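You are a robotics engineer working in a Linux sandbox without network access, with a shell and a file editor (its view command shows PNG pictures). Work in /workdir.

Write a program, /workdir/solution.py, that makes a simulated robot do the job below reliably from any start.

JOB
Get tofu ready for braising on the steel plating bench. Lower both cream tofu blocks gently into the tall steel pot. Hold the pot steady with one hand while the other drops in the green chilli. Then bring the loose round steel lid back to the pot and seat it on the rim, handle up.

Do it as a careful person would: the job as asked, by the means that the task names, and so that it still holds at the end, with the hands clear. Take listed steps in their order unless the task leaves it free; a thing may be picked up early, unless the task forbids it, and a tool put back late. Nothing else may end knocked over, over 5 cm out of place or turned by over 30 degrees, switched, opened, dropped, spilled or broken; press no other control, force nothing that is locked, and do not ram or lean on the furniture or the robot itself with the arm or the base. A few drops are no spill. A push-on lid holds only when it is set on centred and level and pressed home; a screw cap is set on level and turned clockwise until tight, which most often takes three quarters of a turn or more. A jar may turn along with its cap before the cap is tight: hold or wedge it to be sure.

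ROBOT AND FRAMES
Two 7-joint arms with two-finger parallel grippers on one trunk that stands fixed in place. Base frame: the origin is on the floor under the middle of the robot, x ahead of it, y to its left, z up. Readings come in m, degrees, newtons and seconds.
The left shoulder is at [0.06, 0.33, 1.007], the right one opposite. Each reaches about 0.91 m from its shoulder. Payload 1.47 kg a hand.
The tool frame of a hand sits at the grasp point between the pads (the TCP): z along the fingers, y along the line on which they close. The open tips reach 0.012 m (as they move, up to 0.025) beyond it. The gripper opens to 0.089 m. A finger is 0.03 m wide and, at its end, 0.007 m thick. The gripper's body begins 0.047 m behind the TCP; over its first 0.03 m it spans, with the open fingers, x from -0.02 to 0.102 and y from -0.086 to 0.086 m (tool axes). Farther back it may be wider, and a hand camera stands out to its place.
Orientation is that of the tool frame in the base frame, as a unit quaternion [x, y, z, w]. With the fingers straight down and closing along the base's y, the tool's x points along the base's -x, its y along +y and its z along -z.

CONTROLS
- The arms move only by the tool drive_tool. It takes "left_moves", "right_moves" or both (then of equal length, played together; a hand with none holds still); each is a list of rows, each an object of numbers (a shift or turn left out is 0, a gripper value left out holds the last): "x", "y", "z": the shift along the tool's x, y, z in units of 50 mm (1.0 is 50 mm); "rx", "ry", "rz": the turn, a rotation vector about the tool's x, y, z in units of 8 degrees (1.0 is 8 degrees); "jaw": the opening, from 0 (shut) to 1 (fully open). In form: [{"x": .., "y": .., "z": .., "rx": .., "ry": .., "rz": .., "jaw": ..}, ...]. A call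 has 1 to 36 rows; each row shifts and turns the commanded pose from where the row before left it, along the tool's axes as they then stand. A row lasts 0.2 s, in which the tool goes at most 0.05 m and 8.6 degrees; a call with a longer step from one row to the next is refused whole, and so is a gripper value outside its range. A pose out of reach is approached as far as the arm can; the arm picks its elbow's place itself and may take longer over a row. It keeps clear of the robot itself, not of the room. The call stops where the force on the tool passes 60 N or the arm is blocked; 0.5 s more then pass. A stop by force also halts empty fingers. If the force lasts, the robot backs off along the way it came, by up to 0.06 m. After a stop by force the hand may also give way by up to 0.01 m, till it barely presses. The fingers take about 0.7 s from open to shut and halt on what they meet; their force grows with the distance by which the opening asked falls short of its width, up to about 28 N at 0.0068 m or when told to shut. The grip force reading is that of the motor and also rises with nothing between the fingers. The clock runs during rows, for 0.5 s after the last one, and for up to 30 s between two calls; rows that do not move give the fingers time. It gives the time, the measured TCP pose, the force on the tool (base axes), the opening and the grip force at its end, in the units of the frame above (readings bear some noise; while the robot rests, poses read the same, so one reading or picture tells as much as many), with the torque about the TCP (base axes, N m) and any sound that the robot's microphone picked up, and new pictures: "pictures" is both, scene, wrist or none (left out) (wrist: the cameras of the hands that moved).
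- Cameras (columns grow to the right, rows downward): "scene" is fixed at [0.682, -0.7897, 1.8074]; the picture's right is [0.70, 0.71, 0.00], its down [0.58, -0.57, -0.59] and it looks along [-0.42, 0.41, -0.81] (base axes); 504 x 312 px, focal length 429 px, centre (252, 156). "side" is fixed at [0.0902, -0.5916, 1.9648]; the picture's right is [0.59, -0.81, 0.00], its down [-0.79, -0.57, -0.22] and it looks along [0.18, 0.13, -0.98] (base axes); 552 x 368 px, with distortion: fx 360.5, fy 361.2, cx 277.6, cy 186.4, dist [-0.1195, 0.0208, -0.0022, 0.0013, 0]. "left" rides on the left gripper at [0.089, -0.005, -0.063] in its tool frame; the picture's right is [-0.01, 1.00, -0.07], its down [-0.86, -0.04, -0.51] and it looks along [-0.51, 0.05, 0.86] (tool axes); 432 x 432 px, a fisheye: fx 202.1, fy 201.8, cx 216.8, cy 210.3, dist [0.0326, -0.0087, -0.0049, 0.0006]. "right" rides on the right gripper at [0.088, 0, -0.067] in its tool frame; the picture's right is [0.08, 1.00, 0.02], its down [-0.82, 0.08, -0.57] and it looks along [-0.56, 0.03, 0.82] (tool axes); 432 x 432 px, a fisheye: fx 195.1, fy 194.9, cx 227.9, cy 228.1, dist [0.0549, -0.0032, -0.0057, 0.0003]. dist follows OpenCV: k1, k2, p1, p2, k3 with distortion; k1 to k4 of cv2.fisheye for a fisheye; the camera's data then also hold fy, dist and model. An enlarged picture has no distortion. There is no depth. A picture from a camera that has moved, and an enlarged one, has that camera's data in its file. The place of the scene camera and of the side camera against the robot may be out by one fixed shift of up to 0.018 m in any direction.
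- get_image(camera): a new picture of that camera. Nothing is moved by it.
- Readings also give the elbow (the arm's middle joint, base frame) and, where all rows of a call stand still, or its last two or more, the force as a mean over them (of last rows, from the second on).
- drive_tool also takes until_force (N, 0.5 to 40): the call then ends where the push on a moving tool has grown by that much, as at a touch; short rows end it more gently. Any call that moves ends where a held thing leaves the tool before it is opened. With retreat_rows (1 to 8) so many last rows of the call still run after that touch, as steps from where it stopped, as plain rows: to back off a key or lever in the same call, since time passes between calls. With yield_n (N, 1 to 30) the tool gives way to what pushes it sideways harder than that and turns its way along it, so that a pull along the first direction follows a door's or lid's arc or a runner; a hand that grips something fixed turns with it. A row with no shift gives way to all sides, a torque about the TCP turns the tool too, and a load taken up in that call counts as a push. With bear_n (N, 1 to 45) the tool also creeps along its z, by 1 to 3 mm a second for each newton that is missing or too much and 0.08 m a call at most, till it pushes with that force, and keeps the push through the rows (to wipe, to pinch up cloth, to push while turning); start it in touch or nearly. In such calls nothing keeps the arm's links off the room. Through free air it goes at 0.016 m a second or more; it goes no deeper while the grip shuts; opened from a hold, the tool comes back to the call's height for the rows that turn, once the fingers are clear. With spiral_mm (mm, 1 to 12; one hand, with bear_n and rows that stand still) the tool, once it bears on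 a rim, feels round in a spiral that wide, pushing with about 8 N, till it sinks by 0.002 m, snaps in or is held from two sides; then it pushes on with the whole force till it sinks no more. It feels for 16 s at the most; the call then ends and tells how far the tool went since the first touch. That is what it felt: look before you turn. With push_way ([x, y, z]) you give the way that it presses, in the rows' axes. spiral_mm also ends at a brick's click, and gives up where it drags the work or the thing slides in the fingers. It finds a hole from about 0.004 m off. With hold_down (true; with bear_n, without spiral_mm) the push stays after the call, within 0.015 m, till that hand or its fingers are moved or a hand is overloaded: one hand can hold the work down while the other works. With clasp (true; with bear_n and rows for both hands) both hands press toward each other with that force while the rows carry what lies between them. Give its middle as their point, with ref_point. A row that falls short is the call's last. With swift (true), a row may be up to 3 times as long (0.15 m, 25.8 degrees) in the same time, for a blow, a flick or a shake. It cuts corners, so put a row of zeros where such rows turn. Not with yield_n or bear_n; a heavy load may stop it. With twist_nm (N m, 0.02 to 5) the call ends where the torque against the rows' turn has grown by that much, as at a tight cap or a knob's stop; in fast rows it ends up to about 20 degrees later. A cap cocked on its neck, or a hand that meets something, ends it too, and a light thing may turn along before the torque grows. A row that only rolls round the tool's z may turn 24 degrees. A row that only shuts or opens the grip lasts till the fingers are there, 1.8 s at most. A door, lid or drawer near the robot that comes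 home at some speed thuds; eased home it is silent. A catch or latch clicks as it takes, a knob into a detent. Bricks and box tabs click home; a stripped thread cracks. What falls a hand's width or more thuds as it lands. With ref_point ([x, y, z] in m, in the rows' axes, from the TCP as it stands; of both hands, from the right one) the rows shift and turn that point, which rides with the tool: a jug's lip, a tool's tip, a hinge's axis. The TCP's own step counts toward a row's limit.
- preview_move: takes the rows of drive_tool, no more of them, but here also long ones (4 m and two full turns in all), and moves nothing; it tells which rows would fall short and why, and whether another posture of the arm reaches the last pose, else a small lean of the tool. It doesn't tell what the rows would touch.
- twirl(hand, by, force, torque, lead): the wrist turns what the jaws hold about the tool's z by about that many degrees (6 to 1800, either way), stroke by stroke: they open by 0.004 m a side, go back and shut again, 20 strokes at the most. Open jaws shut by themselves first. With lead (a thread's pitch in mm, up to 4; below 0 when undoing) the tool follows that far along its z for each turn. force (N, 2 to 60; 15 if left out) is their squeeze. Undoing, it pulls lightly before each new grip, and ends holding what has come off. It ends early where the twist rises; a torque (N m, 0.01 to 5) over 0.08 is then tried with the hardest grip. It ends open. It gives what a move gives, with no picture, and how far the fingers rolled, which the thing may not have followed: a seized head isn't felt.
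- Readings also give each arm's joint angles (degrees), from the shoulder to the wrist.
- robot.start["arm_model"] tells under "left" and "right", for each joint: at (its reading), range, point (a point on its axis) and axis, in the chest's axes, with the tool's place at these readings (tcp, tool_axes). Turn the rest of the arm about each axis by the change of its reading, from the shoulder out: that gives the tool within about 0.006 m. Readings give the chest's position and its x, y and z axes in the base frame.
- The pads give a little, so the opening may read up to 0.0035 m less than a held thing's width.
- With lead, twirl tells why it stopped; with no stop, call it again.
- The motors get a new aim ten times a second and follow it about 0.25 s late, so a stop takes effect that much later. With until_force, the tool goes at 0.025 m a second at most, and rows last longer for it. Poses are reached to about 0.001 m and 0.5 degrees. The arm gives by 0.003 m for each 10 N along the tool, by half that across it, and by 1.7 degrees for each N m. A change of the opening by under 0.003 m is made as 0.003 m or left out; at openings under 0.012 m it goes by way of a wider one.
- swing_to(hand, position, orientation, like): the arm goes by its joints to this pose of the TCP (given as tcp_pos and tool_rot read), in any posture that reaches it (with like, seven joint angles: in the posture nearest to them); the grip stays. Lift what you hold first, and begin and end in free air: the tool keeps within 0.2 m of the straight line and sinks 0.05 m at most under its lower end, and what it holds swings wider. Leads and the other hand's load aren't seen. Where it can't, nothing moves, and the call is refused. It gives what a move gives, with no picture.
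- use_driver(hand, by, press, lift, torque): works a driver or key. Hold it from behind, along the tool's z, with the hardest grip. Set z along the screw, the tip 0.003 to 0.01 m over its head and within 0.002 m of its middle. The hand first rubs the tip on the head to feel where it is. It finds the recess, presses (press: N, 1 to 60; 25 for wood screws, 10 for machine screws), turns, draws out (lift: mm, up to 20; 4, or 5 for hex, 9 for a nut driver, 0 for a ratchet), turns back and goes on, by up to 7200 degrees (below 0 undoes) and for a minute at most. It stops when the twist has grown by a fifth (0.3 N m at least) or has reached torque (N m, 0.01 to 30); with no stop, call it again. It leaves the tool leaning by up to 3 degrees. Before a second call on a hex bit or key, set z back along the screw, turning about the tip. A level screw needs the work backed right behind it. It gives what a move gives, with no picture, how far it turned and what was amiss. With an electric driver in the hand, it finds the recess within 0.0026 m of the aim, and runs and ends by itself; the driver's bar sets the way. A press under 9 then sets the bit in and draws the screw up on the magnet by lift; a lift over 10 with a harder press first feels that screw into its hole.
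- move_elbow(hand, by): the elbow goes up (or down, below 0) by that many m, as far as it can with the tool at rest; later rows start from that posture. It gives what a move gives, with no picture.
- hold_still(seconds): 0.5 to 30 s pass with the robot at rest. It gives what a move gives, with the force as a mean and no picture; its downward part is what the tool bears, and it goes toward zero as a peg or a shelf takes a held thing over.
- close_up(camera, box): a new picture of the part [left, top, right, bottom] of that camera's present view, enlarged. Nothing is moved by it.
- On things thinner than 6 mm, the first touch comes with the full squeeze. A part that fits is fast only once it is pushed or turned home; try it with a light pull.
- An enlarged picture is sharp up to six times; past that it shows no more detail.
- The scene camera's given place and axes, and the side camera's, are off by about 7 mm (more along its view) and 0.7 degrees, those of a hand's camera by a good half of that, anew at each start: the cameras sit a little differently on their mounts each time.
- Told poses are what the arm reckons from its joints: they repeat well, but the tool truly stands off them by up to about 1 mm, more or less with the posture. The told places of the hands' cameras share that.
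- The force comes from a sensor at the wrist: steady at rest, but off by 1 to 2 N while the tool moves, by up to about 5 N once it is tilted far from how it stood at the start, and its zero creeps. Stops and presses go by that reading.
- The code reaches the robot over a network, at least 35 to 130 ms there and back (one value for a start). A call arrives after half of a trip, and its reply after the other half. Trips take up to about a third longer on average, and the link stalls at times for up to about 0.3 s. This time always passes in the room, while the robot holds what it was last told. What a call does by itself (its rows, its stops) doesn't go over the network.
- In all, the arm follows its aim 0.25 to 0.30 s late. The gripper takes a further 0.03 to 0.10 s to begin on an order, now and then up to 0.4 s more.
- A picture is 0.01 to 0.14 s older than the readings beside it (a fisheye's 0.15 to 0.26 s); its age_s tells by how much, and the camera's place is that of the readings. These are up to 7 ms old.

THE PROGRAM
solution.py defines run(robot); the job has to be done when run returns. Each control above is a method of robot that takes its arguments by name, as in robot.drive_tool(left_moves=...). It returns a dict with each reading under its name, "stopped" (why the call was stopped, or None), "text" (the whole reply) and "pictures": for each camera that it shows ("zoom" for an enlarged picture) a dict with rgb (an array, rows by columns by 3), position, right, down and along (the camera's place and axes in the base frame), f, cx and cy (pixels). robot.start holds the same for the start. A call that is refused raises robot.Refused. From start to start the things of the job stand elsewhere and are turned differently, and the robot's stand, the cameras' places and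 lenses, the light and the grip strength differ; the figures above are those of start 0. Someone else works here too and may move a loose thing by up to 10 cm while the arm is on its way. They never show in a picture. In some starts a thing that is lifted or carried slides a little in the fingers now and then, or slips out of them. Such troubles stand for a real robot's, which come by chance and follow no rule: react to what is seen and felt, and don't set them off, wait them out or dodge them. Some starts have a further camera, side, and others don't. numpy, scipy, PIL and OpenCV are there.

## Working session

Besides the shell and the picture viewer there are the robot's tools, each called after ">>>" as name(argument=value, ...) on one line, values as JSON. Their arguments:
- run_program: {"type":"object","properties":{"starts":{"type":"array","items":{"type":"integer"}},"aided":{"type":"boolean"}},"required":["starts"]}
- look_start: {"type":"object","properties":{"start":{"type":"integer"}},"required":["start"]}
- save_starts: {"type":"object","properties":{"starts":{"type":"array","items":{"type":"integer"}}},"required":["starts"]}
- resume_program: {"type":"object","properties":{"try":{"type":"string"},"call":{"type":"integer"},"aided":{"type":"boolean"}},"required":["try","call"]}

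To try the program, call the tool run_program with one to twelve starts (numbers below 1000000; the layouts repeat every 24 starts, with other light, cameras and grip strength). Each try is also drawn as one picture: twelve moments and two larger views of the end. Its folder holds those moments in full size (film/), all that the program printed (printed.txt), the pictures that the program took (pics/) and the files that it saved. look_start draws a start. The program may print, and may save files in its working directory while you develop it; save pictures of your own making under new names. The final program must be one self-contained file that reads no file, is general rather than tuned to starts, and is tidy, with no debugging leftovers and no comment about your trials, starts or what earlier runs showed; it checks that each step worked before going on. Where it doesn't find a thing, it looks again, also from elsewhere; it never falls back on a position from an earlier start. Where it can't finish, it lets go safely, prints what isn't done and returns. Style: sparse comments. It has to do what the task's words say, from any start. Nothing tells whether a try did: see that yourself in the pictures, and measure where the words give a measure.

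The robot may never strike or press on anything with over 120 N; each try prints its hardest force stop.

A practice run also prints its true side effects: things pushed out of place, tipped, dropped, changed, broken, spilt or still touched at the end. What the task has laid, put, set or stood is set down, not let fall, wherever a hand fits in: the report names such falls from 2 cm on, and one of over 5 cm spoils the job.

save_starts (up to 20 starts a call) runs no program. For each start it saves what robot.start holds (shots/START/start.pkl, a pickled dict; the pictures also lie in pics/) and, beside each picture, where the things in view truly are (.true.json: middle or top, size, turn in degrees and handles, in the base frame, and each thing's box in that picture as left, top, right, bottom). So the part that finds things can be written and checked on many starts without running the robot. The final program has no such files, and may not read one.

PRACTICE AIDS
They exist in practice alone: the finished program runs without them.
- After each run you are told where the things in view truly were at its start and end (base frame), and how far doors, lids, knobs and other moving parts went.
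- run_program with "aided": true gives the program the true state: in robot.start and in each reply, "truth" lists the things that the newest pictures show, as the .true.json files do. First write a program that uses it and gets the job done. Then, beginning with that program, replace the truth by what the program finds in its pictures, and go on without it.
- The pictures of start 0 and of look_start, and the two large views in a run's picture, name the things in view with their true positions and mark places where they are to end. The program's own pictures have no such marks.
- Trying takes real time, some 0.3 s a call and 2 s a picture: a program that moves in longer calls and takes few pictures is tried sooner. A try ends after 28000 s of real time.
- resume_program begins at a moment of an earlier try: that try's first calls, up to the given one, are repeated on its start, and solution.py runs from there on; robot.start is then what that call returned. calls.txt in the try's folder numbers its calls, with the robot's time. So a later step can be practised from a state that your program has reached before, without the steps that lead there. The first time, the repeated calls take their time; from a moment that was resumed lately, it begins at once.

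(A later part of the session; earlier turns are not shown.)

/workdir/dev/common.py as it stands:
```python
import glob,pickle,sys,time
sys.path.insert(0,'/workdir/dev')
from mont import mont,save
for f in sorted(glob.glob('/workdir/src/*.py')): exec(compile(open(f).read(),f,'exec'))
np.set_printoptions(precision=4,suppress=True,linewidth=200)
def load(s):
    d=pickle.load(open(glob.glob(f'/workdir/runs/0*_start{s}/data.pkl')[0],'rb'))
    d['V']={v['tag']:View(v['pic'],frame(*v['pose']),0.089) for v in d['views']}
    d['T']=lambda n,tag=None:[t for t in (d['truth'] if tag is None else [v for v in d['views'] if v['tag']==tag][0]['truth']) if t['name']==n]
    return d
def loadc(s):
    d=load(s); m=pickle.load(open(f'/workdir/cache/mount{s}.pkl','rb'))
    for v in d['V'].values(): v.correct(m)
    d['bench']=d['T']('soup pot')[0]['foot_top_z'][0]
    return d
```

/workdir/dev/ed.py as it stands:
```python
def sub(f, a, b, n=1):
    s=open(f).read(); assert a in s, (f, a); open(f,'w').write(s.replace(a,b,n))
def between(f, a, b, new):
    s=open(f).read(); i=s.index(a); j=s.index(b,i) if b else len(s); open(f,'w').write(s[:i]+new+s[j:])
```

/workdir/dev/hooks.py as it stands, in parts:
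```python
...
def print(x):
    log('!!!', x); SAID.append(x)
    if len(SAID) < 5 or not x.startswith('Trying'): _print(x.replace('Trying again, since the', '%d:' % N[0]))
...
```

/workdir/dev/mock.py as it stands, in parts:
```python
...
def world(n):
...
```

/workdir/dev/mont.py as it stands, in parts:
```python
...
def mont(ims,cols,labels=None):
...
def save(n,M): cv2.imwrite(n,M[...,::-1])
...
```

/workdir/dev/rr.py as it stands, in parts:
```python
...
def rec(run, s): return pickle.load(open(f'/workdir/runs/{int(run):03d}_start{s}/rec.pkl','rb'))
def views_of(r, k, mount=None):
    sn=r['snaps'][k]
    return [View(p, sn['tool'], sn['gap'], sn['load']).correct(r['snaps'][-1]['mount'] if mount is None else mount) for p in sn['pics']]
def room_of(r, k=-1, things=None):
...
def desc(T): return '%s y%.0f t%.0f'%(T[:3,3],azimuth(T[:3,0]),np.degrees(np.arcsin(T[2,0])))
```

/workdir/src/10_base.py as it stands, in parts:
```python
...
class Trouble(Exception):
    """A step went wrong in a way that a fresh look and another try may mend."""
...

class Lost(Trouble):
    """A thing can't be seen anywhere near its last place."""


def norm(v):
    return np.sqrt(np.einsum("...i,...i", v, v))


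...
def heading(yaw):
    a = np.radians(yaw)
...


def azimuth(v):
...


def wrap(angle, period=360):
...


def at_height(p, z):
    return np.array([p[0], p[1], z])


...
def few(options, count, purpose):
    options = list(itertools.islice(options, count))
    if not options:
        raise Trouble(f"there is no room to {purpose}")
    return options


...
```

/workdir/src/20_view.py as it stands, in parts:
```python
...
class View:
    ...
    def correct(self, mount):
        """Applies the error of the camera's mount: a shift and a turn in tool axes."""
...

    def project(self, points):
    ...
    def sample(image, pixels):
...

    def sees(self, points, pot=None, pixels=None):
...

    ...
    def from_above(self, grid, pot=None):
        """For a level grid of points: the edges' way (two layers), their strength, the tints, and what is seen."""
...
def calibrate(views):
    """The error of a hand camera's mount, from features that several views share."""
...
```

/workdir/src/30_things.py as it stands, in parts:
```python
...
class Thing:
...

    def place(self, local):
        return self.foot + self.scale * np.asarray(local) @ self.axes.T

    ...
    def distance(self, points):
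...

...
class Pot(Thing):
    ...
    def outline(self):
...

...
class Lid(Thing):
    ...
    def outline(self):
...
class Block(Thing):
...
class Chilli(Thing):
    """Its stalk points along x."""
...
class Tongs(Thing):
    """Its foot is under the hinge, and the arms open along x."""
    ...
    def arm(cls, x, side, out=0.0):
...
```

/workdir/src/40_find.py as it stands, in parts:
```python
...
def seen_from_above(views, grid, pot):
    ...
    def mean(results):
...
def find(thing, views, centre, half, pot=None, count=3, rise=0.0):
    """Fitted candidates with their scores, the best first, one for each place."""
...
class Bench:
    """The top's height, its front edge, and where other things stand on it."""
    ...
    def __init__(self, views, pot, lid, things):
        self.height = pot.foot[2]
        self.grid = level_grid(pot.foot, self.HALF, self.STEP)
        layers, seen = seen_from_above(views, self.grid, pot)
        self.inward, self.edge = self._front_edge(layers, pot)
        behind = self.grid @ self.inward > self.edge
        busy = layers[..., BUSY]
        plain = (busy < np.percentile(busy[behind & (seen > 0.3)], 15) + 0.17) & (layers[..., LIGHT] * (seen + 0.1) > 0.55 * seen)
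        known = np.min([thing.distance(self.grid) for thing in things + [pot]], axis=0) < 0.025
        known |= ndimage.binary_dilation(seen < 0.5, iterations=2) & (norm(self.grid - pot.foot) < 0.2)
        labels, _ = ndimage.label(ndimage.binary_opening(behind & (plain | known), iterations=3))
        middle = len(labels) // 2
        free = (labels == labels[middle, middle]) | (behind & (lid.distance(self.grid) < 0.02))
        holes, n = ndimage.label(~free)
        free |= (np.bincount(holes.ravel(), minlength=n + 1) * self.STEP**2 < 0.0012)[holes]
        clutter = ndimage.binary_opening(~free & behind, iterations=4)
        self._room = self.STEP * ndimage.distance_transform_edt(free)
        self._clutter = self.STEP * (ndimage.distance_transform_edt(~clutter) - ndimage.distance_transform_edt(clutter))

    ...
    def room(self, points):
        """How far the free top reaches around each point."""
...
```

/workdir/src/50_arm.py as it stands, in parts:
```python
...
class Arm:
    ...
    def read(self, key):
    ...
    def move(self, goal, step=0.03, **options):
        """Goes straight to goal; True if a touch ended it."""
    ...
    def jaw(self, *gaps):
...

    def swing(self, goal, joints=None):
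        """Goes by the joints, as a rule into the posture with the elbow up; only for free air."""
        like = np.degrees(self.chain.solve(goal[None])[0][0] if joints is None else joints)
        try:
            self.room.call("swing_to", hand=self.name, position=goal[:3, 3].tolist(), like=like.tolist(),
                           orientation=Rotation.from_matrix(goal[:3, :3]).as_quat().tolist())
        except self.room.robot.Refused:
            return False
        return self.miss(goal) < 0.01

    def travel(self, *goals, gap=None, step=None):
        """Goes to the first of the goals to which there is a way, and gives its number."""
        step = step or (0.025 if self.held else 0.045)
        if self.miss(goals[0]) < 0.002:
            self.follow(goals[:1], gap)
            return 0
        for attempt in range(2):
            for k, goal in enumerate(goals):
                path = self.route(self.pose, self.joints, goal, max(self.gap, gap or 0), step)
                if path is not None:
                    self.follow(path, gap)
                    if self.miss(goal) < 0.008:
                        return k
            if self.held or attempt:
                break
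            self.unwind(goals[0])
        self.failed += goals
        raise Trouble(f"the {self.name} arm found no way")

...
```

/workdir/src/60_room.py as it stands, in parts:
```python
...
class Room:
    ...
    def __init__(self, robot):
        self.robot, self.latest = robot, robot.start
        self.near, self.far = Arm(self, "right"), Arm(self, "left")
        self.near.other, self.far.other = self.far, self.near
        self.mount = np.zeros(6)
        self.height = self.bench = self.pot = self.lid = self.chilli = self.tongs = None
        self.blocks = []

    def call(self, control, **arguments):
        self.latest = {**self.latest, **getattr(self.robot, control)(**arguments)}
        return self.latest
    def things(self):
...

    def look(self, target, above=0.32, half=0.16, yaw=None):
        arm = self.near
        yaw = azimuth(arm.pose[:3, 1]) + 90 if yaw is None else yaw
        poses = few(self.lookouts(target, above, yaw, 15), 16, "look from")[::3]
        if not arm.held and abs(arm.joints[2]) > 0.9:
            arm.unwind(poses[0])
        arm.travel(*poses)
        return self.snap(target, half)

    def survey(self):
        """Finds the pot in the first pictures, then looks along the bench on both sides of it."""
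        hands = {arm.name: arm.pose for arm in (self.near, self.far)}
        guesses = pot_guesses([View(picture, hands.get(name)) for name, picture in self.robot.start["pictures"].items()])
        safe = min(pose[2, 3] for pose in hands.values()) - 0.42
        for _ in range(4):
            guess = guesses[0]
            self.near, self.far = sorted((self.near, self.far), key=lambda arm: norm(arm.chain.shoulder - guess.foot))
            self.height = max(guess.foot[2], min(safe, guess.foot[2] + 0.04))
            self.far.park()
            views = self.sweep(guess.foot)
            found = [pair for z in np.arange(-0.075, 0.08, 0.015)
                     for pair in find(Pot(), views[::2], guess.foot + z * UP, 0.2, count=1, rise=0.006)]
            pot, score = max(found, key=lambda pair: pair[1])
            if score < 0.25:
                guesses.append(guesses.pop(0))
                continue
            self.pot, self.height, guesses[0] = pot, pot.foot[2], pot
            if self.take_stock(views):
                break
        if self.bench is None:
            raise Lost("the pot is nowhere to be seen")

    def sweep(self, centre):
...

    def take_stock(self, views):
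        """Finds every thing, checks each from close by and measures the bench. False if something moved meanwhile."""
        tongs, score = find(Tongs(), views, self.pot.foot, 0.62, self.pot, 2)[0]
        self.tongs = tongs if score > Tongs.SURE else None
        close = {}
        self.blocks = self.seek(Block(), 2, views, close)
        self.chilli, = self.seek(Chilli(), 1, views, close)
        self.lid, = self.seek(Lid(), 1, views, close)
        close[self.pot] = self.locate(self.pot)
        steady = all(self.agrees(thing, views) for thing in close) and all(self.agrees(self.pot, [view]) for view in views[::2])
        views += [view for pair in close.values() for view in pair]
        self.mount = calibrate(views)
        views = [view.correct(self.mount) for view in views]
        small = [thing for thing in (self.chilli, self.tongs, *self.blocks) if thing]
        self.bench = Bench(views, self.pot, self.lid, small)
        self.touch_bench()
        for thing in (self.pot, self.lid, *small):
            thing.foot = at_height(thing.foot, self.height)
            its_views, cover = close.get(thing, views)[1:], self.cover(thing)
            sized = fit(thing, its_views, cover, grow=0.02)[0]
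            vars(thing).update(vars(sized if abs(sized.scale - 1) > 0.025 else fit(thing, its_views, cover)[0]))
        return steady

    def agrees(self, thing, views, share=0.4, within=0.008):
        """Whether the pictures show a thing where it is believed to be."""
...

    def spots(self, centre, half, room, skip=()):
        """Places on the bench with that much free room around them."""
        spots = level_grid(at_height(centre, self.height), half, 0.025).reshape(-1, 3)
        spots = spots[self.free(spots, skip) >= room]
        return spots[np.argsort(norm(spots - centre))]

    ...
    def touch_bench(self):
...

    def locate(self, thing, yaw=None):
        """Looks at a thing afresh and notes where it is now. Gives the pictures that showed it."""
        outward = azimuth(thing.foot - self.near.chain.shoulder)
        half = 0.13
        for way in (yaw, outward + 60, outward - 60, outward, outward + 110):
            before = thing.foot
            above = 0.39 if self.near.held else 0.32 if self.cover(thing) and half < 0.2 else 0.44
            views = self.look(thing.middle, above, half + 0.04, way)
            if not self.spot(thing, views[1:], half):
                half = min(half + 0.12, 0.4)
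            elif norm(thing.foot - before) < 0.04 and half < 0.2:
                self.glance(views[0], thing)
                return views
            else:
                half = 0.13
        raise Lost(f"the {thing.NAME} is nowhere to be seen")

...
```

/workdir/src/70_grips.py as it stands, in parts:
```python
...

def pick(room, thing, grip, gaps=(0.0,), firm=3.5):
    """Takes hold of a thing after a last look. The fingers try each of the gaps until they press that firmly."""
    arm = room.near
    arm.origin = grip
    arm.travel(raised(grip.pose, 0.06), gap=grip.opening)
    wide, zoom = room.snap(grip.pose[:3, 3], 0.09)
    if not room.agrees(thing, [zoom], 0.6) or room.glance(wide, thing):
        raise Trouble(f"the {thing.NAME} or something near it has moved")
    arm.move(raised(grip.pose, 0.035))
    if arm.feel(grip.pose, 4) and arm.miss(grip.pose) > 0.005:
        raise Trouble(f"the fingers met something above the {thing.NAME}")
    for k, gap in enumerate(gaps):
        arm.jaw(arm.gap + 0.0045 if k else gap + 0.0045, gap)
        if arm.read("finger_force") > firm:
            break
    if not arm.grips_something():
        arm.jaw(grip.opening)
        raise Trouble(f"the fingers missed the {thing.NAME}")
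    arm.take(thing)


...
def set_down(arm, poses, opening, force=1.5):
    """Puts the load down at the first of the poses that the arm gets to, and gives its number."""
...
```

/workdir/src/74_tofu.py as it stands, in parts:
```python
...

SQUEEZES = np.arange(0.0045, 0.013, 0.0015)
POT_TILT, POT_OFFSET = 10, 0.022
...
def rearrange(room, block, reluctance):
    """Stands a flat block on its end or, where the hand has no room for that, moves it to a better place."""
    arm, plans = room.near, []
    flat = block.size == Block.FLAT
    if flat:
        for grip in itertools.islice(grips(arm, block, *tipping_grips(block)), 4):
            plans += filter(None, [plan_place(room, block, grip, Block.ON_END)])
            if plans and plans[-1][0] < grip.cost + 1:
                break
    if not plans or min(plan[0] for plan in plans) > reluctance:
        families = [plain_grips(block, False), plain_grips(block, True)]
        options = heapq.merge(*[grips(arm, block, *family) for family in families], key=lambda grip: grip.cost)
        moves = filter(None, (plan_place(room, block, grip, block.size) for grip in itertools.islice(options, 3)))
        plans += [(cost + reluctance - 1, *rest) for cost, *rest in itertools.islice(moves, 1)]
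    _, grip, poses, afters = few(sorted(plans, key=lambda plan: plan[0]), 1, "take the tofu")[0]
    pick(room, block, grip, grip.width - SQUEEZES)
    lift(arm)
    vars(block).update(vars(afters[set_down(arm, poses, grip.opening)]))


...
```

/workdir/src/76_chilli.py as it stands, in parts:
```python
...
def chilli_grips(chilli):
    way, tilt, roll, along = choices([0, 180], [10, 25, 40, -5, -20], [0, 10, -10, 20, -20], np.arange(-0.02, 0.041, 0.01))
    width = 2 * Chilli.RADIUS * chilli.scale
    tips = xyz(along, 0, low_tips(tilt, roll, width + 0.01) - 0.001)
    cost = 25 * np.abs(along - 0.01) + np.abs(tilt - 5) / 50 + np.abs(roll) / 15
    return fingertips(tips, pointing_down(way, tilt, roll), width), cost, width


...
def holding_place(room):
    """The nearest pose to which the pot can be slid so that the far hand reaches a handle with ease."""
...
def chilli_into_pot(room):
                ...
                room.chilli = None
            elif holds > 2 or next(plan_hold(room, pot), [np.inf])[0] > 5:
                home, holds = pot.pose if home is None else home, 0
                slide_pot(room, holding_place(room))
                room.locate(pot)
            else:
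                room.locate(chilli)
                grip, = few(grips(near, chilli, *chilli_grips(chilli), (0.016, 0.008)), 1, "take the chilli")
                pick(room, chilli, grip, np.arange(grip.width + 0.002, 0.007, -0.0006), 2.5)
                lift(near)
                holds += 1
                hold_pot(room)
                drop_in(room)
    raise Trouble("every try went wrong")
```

```bash
cd /workdir; cat dev/ed.py; cat dev/mock.py | head -150; cat dev/m.sh
```

```text
def sub(f, a, b, n=1):
    s=open(f).read(); assert a in s, (f, a); open(f,'w').write(s.replace(a,b,n))
def between(f, a, b, new):
    s=open(f).read(); i=s.index(a); j=s.index(b,i) if b else len(s); open(f,'w').write(s[:i]+new+s[j:])
import os; os.environ['OMP_NUM_THREADS']=os.environ['OPENBLAS_NUM_THREADS']='1'
import common
from common import *
import traceback
class Mock:
    class Refused(Exception): pass
    def __init__(s,start):
        s.start=start; s.st=dict(start); s.ch={h:Chain(start,h) for h in('left','right')}; s.rows=0
    def pose(s,h): return frame(s.st[h+'_tcp_pos'],Rotation.from_quat(s.st[h+'_tool_rot']).as_matrix())
    def set(s,h,T,q=None):
        q=np.radians(s.st[h+'_joint angles'] if q is None else q)[None]
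        for _ in range(8): q,m=s.ch[h].improve(q,T[None])
        if (m[0]>0.003 or (q<s.ch[h].low).any() or (q>s.ch[h].high).any()) and OUT[-1:]!=['!UNREACH']: say('!UNREACH')
        s.st[h+'_tcp_pos']=T[:3,3]; s.st[h+'_tool_rot']=Rotation.from_matrix(T[:3,:3]).as_quat(); s.st[h+'_joint angles']=np.degrees(q[0])
    def drive_tool(s,left_moves=None,right_moves=None,**k):
        h='left' if left_moves else 'right'; T=s.pose(h)
        for r in left_moves or right_moves:
            g=lambda *a:np.array([r.get(x,0.) for x in a]); s.rows+=1
            assert norm(g('x','y','z'))<=1 and norm(g('rx','ry','rz'))*8<=8.6
            T=T@frame(g('x','y','z')*.05,turn(np.radians(8*g('rx','ry','rz'))))
            if 'jaw' in r: s.st[h+'_finger_gap']=max(r['jaw']*.089,0.008); s.st[h+'_finger_force']=4
            s.set(h,T)
        return dict(s.st,stopped=None)
    def swing_to(s,hand,position,orientation,like):
        say('sw'); s.set(hand,frame(position,Rotation.from_quat(orientation).as_matrix()),like); return s.st
    def hold_still(s,seconds): return s.st
OUT=[]
def say(x): OUT.append(x)
def world(n):
    w=pickle.load(open(f'/workdir/cache/world{n%24}.pkl','rb')); room=Room(Mock(w['start']))
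    room.pot,room.lid,room.chilli,room.tongs=Pot(**w['pot']),Lid(**w['lid']),Chilli(**w['chilli']),Tongs(**w['tongs'])
    room.blocks=[Block(**b) for b in w['blocks'][:2]]; room.bench=Bench.__new__(Bench); vars(room.bench).update(w['bench']); room.height=room.bench.height
    for t in room.things()[1:]: t.foot=at_height(t.foot,room.height)
    room.near,room.far=sorted((room.near,room.far),key=lambda a:norm(a.chain.shoulder-room.pot.foot))
    if n>=24:
        rng=np.random.default_rng(n); t=[room.pot,room.chilli,room.lid,min(room.blocks,key=lambda b:norm(b.foot-room.pot.foot))][(n//24-1)%4]; f=t.foot
        for _ in range(100):
            t.foot=f+rng.uniform(.05,.1)*heading(rng.uniform(0,360))
            if room.free(t.body()*[1,1,0]+room.height*UP,[t]).min()>0.008 or (t is room.pot and room.free(t.foot[None],[t])[0]>0.09): break
        else: t.foot=f
        say('%s%s'%(t.NAME,(t.foot-f)[:2].round(2)))
    room.far.park(); room.near.swing(next(room.lookouts(room.pot.foot,0.46,0,15))); del OUT[-2:]
    return room
Room.snap=lambda s,*a:[None,None]
Room.spot=lambda s,*a,**k:True
Room.glance=lambda s,*a:None
common.print=lambda x:say('!'+x[20:])
common.fit=lambda t,*a,**k:(t,9)
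def trace(name,show=lambda a,r:''):
    if not hasattr(common,name): return
    f=getattr(common,name)
    def g(*a,**k):
        t=time.time(); r=f(*a,**k); say(name.replace('plan_','')[:5]+show(a,r)+('[%ds]'%(time.time()-t) if time.time()-t>6 else '')); return r
    setattr(common,name,g)
trace('plan_strip',lambda a,r:'(none)' if r is None else '(%.1f %s y%d t%d)'%(r[0],r[1][:2,3].round(2),azimuth(r[1][:3,0]),np.degrees(np.arcsin(r[1][2,0]))))
trace('plan_place',lambda a,r:('F' if a[3]==Block.FLAT else 'E')+('-' if not r else '%.1f'%r[0]))
trace('nudge_tongs'); trace('lower'); trace('slide_pot',lambda a,r:'%s y%d'%(a[1][:2,3].round(2),azimuth(a[1][:3,0])));trace('hold_pot',lambda a,r:'%.1f'%next(plan_hold(a[0],a[0].pot))[0])
_p=common.pick
def p(room,thing,grip,*a,**k): say('<%s %.1f>'%(thing.NAME[:3],grip.cost)); return _p(room,thing,grip,*a,**k)
common.pick=p
_r=Arm.route
def r(s,start,j,goal,*a):
    path=_r(s,start,j,goal,*a)
    if path is None: say('x'+s.name[0])
    return path
common.landed_in_pot=lambda room,t,shown: norm(t.foot-room.pot.foot)<.09 and (t is room.chilli or shown(None) or True)
common.find=lambda *a:[]
Arm.route=r
if __name__=='__main__':
    for n in map(int,sys.argv[2:]):
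        OUT.clear(); room=world(n); t=time.time()
        try:
            if 't' in sys.argv[1]: common.tofu_into_pot(room)
            room.blocks=[]
            if 'c' in sys.argv[1]: common.chilli_into_pot(room)
            room.chilli=None
            if 'l' in sys.argv[1]: common.lid_onto_pot(room)
        except Trouble as e: say('FAIL %s @%s'%(e,[f.name+':%d'%f.lineno for f in traceback.extract_tb(e.__traceback__) if len(f.name)>1][2:]))
        print(n,' '.join(OUT),'| %ds %drows'%(time.time()-t,room.robot.rows),flush=True)
cd /workdir/dev; k=$1; shift; A=(); B=(); i=0; for n in "$@"; do if (( i++ % 2 )); then B+=($n); else A+=($n); fi; done
python3 mock.py $k ${A[@]} > /tmp/a.txt 2>&1 & python3 mock.py $k ${B[@]} > /tmp/b.txt 2>&1; wait; cat /tmp/a.txt /tmp/b.txt | grep -v "^trouble" | sort -s -n -k1,1
```

```bash
cd /workdir; cat > /tmp/e.py <<'E'
import sys; sys.path.insert(0,'/workdir/dev')
from ed import *
sub('src/10_base.py','''class Lost(Trouble):''','''class Blocked(Trouble):
    """There is no room or no way for a move."""


class Lost(Trouble):''')
sub('src/10_base.py','''"""A thing can't be seen anywhere near its last place."""''','''"""A thing can't be found anywhere on the bench."""''')
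sub('src/10_base.py','raise Trouble(f"there is no room','raise Blocked(f"there is no room')
sub('src/50_arm.py','raise Trouble(f"the {self.name} arm found no way")','raise Blocked(f"the {self.name} arm found no way")')
sub('src/50_arm.py','''    def swing(self''','''    def squeeze(self, gaps, firm):
        """Tries each gap until the fingers press that firmly. They make no small steps, so they open before each."""
        for gap in gaps:
            self.jaw(min(self.gap, gap + 0.002) + 0.0045, gap)
            if self.read("finger_force") > firm:
                return

    def swing(self''')
f='src/60_room.py'
sub(f,'''        for _ in range(4):
            guess = guesses[0]''','''        for attempt in range(5):
            guess = guesses[0]''')
sub(f,'''            if self.take_stock(views):
                break
        if self.bench is None:
            raise Lost("the pot is nowhere to be seen")
''','''            close = self.take_stock(views)
            unmoved = all(self.agrees(thing, views, 0.4, 0.02) for thing in close)
            if attempt > 1 or (unmoved and not any(self.lacks(view, pot) for view in views[::2])):
                return self.measure(views, close)
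        raise Lost("the pot is nowhere to be seen")
''')
between(f,'    def take_stock','    def spots','''    def take_stock(self, views):
        """Finds every thing. Gives, for each, the pictures that showed it from close by."""
        foot = self.pot.foot
        tongs, score = find(Tongs(), views, foot, 0.62, self.pot, 2)[0]
        self.tongs = tongs if score > Tongs.SURE else None
        self.blocks, self.chilli, self.lid = [Block(foot), Block(foot)], Chilli(foot), Lid(foot)
        close = {thing: self.seek(thing, views) for thing in (*self.blocks, self.chilli, self.lid)}
        return {**close, self.pot: self.locate(self.pot)}

    def measure(self, views, close):
        """Maps the bench, feels its height, and fits the things' places and sizes to that."""
        views = views + [view for pair in close.values() for view in pair]
        self.mount = calibrate(views)
        views = [view.correct(self.mount) for view in views]
        small = [thing for thing in (self.chilli, self.tongs, *self.blocks) if thing]
        self.bench = Bench(views, self.pot, self.lid, small)
        self.touch_bench()
        for thing in (self.pot, self.lid, *small):
            thing.foot = at_height(thing.foot, self.height)
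            its_views, cover = close.get(thing, views)[1:], self.cover(thing)
            sized = fit(thing, its_views, cover, grow=0.02)[0]
            thing.become(sized if abs(sized.scale - 1) > 0.025 else fit(thing, its_views, cover)[0])

''')
between(f,'    def locate',None,'''    def inspect(self, thing, yaw):
        return self.look(thing.middle, 0.39 if self.near.held else 0.32 if self.cover(thing) else 0.44, 0.17, yaw)

    def locate(self, thing, yaw=None):
        """Looks at a thing afresh and notes where it is now. Gives the pictures that showed it."""
        outward = azimuth(thing.foot - self.near.chain.shoulder)
        ways, wides = [yaw, outward + 60, outward - 60], []
        for _ in range(4):
            before = thing.foot
            views = self.inspect(thing, ways[len(wides) % 3])
            if not self.spot(thing, views[1:], 0.13):
                wides.append(views[0])
            elif norm(thing.foot - before) < 0.04:
                self.glance(views[0], thing)
                return views
        return self.seek(thing, wides or views)

    def leads(self, thing, views):
        """Where a thing may be: by these pictures first, then by new ones from all along the bench."""
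        yield from self.sightings(thing, views, thing.foot, 0.6, 6)[:3]
        shoulder = self.near.chain.shoulder
        for aside in (20, -20, 0, 45, -45, 70, -70):
            with contextlib.suppress(Blocked):
                place = at_height(shoulder + 0.48 * heading(azimuth(thing.foot - shoulder) + aside), self.height)
                yield from self.sightings(thing, self.look(place, 0.42, 0.31)[1:], place, 0.28, 4)[:2]

    def seek(self, thing, views):
        """Checks the leads from close by until one is sure, or else takes the best. Gives its pictures."""
        checked, best = [], (0.7, None, None)
        for _, guess in self.leads(thing, views):
            if any(norm(guess.foot - place) < 0.03 for place in checked):
                continue
            checked.append(guess.foot)
            with contextlib.suppress(Blocked):
                pair = self.inspect(guess, azimuth(guess.foot - self.near.chain.shoulder) + next(self.sides))
                for sureness, seen in self.sightings(thing, pair[1:], guess.foot, 0.04, 1):
                    if sureness > best[0]:
                        best = sureness, seen, pair
            if best[0] > 1:
                break
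        if best[1] is None:
            raise Lost(f"the {thing.NAME} is nowhere to be seen")
        thing.become(best[1])
        return best[2]

    def sightings(self, thing, views, centre, half, count):
        """(sureness, look-alike), the surest first. 1 is sure, and being at the thing's last place adds to it."""
        twins = [block for block in self.blocks if block is not thing] if isinstance(thing, Block) else []
        found = []
        for seen, score in find(thing, views, centre, half, self.cover(thing), count):
            moved = norm(seen.foot - thing.foot)
            on_bench = self.bench is None or self.bench.room(seen.foot) > 0 or moved < 0.13
            if on_bench and all(norm(seen.foot - twin.foot) > 0.038 for twin in twins):
                found.append((score / thing.SURE + 0.3 * (moved < 0.02), seen))
        return sorted(found, key=lambda pair: -pair[0])

    def spot(self, thing, views, half):
        """Moves a thing to where the pictures show it; False if they don't."""
        found = self.sightings(thing, views, thing.foot, half, 2)
        sure = bool(found) and found[0][0] > 1
        if sure:
            thing.become(found[0][1])
        return sure

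    def agrees(self, thing, views, share, within=0.008):
        """Whether the pictures show a thing where it is believed to be."""
        seen, score = fit(thing, views, self.cover(thing), shift=0.002)
        return score > share * thing.SURE and norm(seen.foot - thing.foot) < within

    def lacks(self, view, thing):
        """Whether a picture shows the thing's place without the thing."""
        shown = view.sees(thing.place(thing.outline()[:, :3]), self.cover(thing))
        return shown.mean() > 0.7 and not self.agrees(thing, [view], 0.7, 0.025)

    def glance(self, view, *known):
        """Notices other things that are plainly no longer where they were; True if there are any."""
        moved = False
        for thing in self.things():
            if thing not in (self.bench, *known) and norm((thing.middle - view.position)[:2]) < 0.33:
                before = thing.foot
                if self.lacks(view, thing) and self.spot(thing, [view], 0.13):
                    moved |= norm(thing.foot - before) > 0.02
        return moved
''')
sub(f,'''        self.blocks = []

    def call''','''        self.blocks = []
        self.sides = itertools.cycle((50, -50))

    def call''')
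sub(f,'def look(self, target, above=0.32, half=0.16, yaw=None)','def look(self, target, above, half, yaw=None)')
sub('src/30_things.py','''    def place(self, local):''','''    def become(self, other):
        vars(self).update(vars(other), yaw=self.yaw + wrap(other.yaw - self.yaw, self.PERIOD))

    def place(self, local):''')
f='src/70_grips.py'
sub(f,'''gaps=(0.0,), firm=3.5):
    """Takes hold of a thing after a last look. The fingers try each of the gaps until they press that firmly."""''','''gaps=None, firm=3.3):
    """Takes hold of a thing after a last look; softly, if there are gaps to try."""''')
between(f,'    for k, gap in enumerate(gaps):','    if not arm.grips_something','''    if gaps is None:
        arm.jaw(0.0)
    else:
        arm.squeeze(gaps, firm)
''')
sub('src/74_tofu.py','np.arange(0.0045, 0.013, 0.0015)','np.arange(0.0035, 0.013, 0.001)')
sub('src/74_tofu.py','vars(block).update(vars(afters[set_down(arm, poses, grip.opening)]))','block.become(afters[set_down(arm, poses, grip.opening)])')
f='src/76_chilli.py'
sub(f,'[10, 25, 40, -5, -20]','[0, 12, 25, 40, -10, -20]')
sub(f,'25 * np.abs(along - 0.01) + np.abs(tilt - 5) / 50','25 * np.abs(along - 0.02) + np.abs(tilt) / 40')
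sub(f,'np.arange(grip.width + 0.002, 0.007, -0.0006), 2.5','np.arange(grip.width + 0.002, 0.006, -0.0004), 1.4')
E
python3 /tmp/e.py; bash dev/build.sh; cat dev/common.py | head -20; W=150 bash dev/lg.sh 40 21 150 162 | head; cd dev; python3 sn.py 2,9 0 600 2 40:21
```

```text
import glob,pickle,sys,time
sys.path.insert(0,'/workdir/dev')
from mont import mont,save
for f in sorted(glob.glob('/workdir/src/*.py')): exec(compile(open(f).read(),f,'exec'))
np.set_printoptions(precision=4,suppress=True,linewidth=200)
def load(s):
    d=pickle.load(open(glob.glob(f'/workdir/runs/0*_start{s}/data.pkl')[0],'rb'))
    d['V']={v['tag']:View(v['pic'],frame(*v['pose']),0.089) for v in d['views']}
    d['T']=lambda n,tag=None:[t for t in (d['truth'] if tag is None else [v for v in d['views'] if v['tag']==tag][0]['truth']) if t['name']==n]
    return d
def loadc(s):
    d=load(s); m=pickle.load(open(f'/workdir/cache/mount{s}.pkl','rb'))
    for v in d['V'].values(): v.correct(m)
    d['bench']=d['T']('soup pot')[0]['foot_top_z'][0]
    return d
150 287s lower/hover_over_pot/move r[0.1277,-0.5832,1.1071] F[0.6,0.0,-1.3] g25.7/3.9 q[-90,-43,14,129,0,91,80] 
151 295s lower/feel/move r[0.1281,-0.5838,0.9647] F[0.9,0.2,-1.2] g25.7/4.2 q[-88,-45,18,154,3,69,83] 
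152 299s lower/feel/move r[0.1283,-0.5843,0.9088] F[0.5,0.2,-0.2] g25.7/4.2 q[-87,-42,20,161,3,58,85] TOUCH
153 300s lower/let_go/jaw r[0.1283,-0.5842,0.9087] F[0.9,0.0,-0.2] g33.5/0.0 q[-87,-42,20,161,3,58,85] 
154 302s lower/let_go/move r[0.1291,-0.5835,1.0688] F[1.0,-0.1,-0.3] g33.5/0.0 q[-89,-45,15,136,0,85,81] 
155 304s landed_in_pot/locate/look/travel r[0.2141,-0.5526,1.182] F[0.4,-0.6,0.0] g33.5/0.0 q[-89,-37,27,109,1,104,93] 
 find pot [ 0.1529 -0.5758 0.8289] y117 =0.63 | [ 0.045 -0.4615 0.8289] y9 =0.20
 fit lid [-0.067 -0.5232 0.8289] y-5 =0.65 d [-0.9 0.5 0. ] s1.000
 find tofu block [ 0.184 -0.5631 0.8349] y22 h68 =1.20 | [ 0.1171 -0.5879 0.8349] y18 h68 =1.14
!!! Trying again,since there is no room to hold the pot.
```

View /workdir/v/a.png

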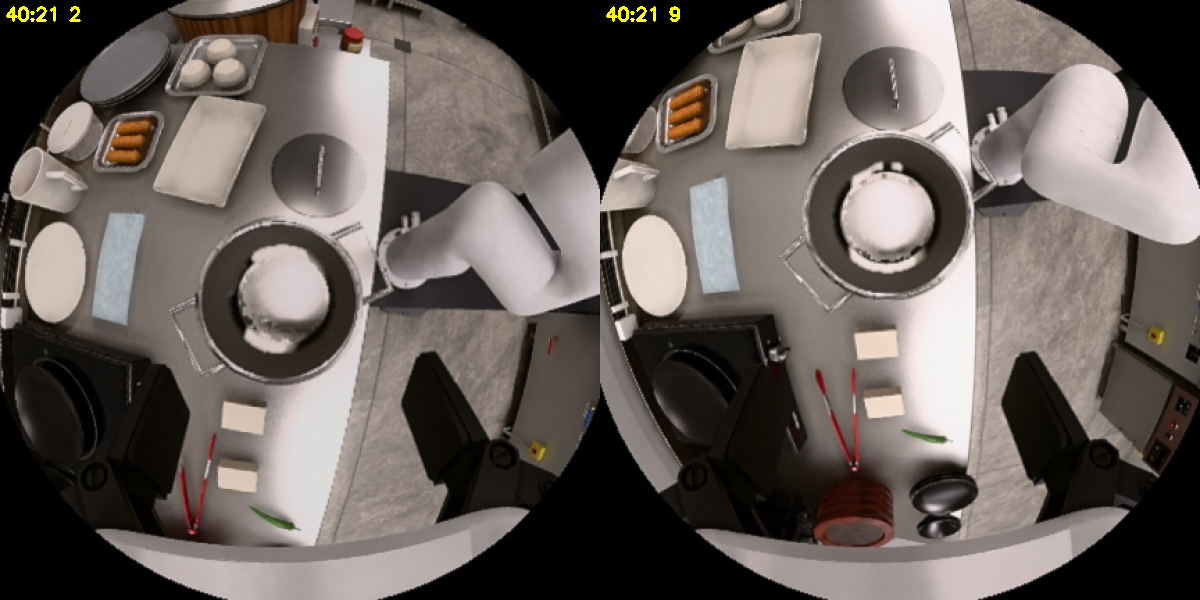

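```bash
cd /workdir/dev; cat > tmp_a.py <<'E'
from rr import *
import mock
r=rec(40,21); 
for room in (room_of(r), mock.world(21)):
    room.blocks=[]
    near, far, pot = room.near, room.far, room.pot
    print(pot, room.tongs, room.chilli, room.bench.inward, room.bench.edge)
    spots = room.spots(pot.foot, 0.3, 0.07, [pot]); print(len(spots))
    ways = np.linspace(pot.foot, spots, 8)
    room_on_way = np.min([thing.distance(ways) for thing in room.things() if thing is not pot], axis=0)
    spots = spots[room_on_way.min(0) > min(0.095, room_on_way[0, 0] - 0.003)]
    print(room_on_way[0,0], spots[spots[:,0]>0.22,:2].tolist().__len__(), [tuple(s) for s in spots[spots[:,0]>0.22,:2].round(3).tolist()])
    try: print(desc(holding_place(room)))
    except Trouble as e: print(e)
    for y in np.arange(-0.50,-0.66,-0.02):
        P=xyz(np.arange(0.15,0.5,0.03),y,room.height)
        print('%.2f'%y,' '.join('%3d/%3d'%(a*1000,b*1000) for a,b in zip(room.bench.room(P),np.min([t.distance(P) for t in room.things() if t is not pot],0))))
E
python3 tmp_a.py
```

```text
Pot(foot=array([ 0.153, -0.576,  0.829]), yaw=np.float64(116.79272033228571), scale=np.float64(1.0)) Tongs(foot=array([ 0.654, -0.758,  0.829]), yaw=np.float64(172.07933929929084), scale=np.float64(1.0)) Chilli(foot=array([ 0.594, -0.582,  0.829]), yaw=np.float64(57.074529849215295), scale=np.float64(0.9747608940036958)) [-0.12  -0.993  0.   ] 0.41098550284187074
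60
0.10400000214576721 0 []
there is no room to hold the pot
-0.50  58/ 96  48/101  32/ 82  20/ 61  32/ 52  40/ 59  36/ 76  34/ 99  32/119  28/145  24/156  20/131
-0.52  77/110  60/ 89  32/ 67   0/ 45  16/ 32  39/ 42  56/ 62  53/ 85  52/107  48/136  44/145  40/120
-0.54  93/111  62/ 80  35/ 55   8/ 31   4/ 12  25/ 28  48/ 48  72/ 73  72/ 98  68/129  64/135  60/109
-0.56  98/108  69/ 76  44/ 48  12/ 17   0/ -5  14/ 14  35/ 35  65/ 65  91/ 93  88/124  84/124  80/ 99
-0.58 104/108  72/ 75  45/ 48  16/ 16   0/-16   5/  5  30/ 30  61/ 61  88/ 88 107/108 104/115 100/ 88
-0.60 104/108  72/ 76  44/ 48  14/ 17   0/ -5   4/  5  29/ 29  60/ 60  88/ 83 120/ 88 124/ 96 120/ 80
-0.62 107/111  77/ 80  52/ 55  28/ 31  12/ 12   4/ 19  32/ 39  64/ 66  92/ 63 123/ 69 143/ 76 139/ 77
-0.64 114/118  86/ 89  65/ 67  43/ 45  24/ 32   8/ 35  34/ 53  65/ 52  92/ 43 124/ 49 152/ 57 159/ 64
-0.66 120/121  99/101  79/ 82  54/ 61  28/ 52  17/ 54  39/ 64  69/ 38  97/ 23 128/ 30 136/ 37 141/ 45
Pot(foot=array([ 0.152, -0.574,  0.829]), yaw=np.float64(116.97698168310107), scale=np.float64(1.0)) Tongs(foot=array([ 0.656, -0.755,  0.829]), yaw=np.float64(172.57863130214244), scale=np.float64(1.0)) Chilli(foot=array([ 0.597, -0.581,  0.829]), yaw=np.float64(57.34883429750187), scale=np.float64(1.0)) [-0.115 -0.993  0.   ] 0.41131685274553675
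108
0.1419866950623906 41 [(0.227, -0.574), (0.227, -0.599), (0.227, -0.549), (0.227, -0.624), (0.227, -0.524), (0.252, -0.574), (0.252, -0.599), (0.252, -0.549), (0.227, -0.649), (0.252, -0.624), (0.252, -0.524), (0.227, -0.674), (0.252, -0.649), (0.277, -0.574), (0.277, -0.599), (0.277, -0.549), (0.277, -0.624), (0.277, -0.524), (0.252, -0.674), (0.277, -0.649), (0.227, -0.699), (0.302, -0.574), (0.302, -0.599), (0.302, -0.549), (0.302, -0.524), (0.302, -0.624), (0.277, -0.674), (0.302, -0.649), (0.327, -0.574), (0.327, -0.549), (0.327, -0.599), (0.352, -0.574), (0.352, -0.549), (0.377, -0.574), (0.377, -0.549), (0.402, -0.574), (0.402, -0.549), (0.427, -0.574), (0.427, -0.549), (0.452, -0.574), (0.452, -0.549)]
[ 0.302 -0.549  0.829] y117 t0
-0.50  65/135  60/165  56/195  52/224  50/219  48/203  43/192  40/185  36/182  32/184  28/158  24/133
-0.52  85/134  80/164  76/194  72/221  69/202  68/186  62/173  60/165  56/162  52/165  48/148  44/122
-0.54 104/134 100/164  96/194  92/207  89/187  87/169  81/155  79/145  76/142  72/146  68/137  64/112
-0.56 124/136 120/166 116/196 112/194 109/172 106/152 101/136  98/126  96/122  92/126  88/126  84/101
-0.58 143/141 139/170 136/199 132/182 128/158 126/137 121/119 118/107 115/102 111/106 108/114 104/ 91
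-0.60 143/146 159/173 156/197 152/172 148/146 145/122 140/102 138/ 88 134/ 82 131/ 87 128/ 94 124/ 83
-0.62 134/136 164/164 176/178 170/163 168/136 165/110 160/ 87 157/ 69 154/ 62 150/ 67 147/ 75 143/ 79
-0.64 127/127 158/158 159/159 150/150 148/128 145/100 144/ 74 144/ 52 148/ 42 159/ 48 165/ 55 150/ 62
-0.66 122/122 153/153 141/141 131/131 128/123 125/ 93 124/ 65 124/ 38 129/ 22 141/ 28 145/ 35 144/ 43
```

```bash
cd /workdir/dev; cat > bmap.py <<'E'
from rr import *
ims=[];labs=[]
for a in sys.argv[2:]:
    r=rec(*a.split(':'))
    ks=[k for k,s in enumerate(r['snaps']) if s['where'].split('/')[0] in('sweep','take_stock')]
    last=max(k for k in ks if r['snaps'][k]['where']=='sweep'); ks=[k for k in ks if k>last-5]
    room=room_of(r,min(ks[-1]+1,len(r['snaps'])-1)); views=[v for k in ks for v in views_of(r,k)]
    small=[t for t in (room.chilli,room.tongs,*room.blocks) if t]
    b=Bench(views,room.pot,room.lid,small)
    rgb=0;W=0
    for v in views:
        w=v.from_above(b.grid,room.pot)[1]; rgb=rgb+w[...,None]*v.sample(v.rgb.astype('f4'),v.project(b.grid)); W=W+w
    im=(rgb/(W[...,None]+1e-6)).astype('u1'); im=cv2.resize(im,None,fx=2,fy=2)
    for m,c in ((b._room>0,(0,255,0)),(b._clutter<0,(255,0,0))):
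        cs,_=cv2.findContours(cv2.resize(m.astype('u1'),None,fx=2,fy=2),cv2.RETR_LIST,cv2.CHAIN_APPROX_NONE); cv2.drawContours(im,cs,-1,c,1)
    ims.append(np.ascontiguousarray(im[140:-140,140:-140])); labs.append(a)
    if sys.argv[1]=='1':
        layers,seen=seen_from_above(views,b.grid,room.pot)
        for x in (layers[...,BUSY]*400,seen*25): ims.append(np.dstack([cv2.resize(np.clip(x,0,255).astype('u1'),None,fx=2,fy=2)[140:-140,140:-140]]*3)); labs.append('')
save('/workdir/v/a.png',mont(ims,3,labs))
E
python3 bmap.py 1 40:21 40:0
```

```text
(no output)
```

View /workdir/v/a.png

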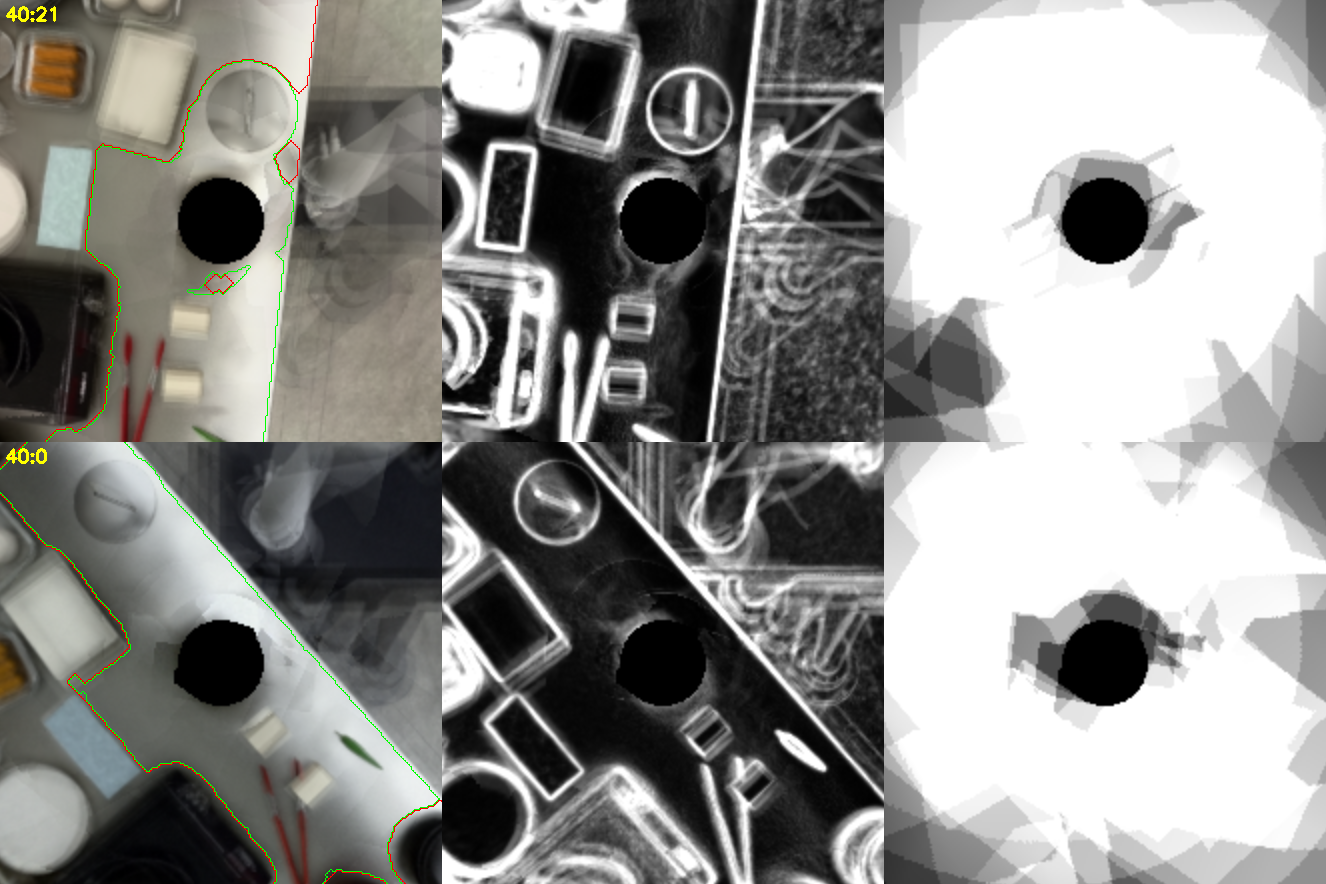

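```bash
cd /workdir; cat > /tmp/e.py <<'E'
import sys; sys.path.insert(0,'/workdir/dev')
from ed import *
sub('src/40_find.py','''        plain = (busy < np.percentile(busy[behind & (seen > 0.3)], 15) + 0.17) & (layers[..., LIGHT] * (seen + 0.1) > 0.55 * seen)
''','''        mirrors_pot = norm(self.grid - pot.foot) < 0.17
        plain = busy < np.percentile(busy[behind & (seen > 0.3)], 15) + np.where(mirrors_pot, 0.34, 0.19)
        plain &= layers[..., LIGHT] * (seen + 0.1) > 0.55 * seen
''')
E
python3 /tmp/e.py; cd dev; sed -i 's/mont(ims,3,labs)/mont([cv2.resize(i,(330,330),interpolation=cv2.INTER_AREA) for i in ims],4,labs)/' bmap.py; python3 bmap.py 0 40:21 40:1 40:2 40:3 40:4 40:5 40:8 40:9 40:10 39:15 31:11 31:7
```

```text
(no output)
```

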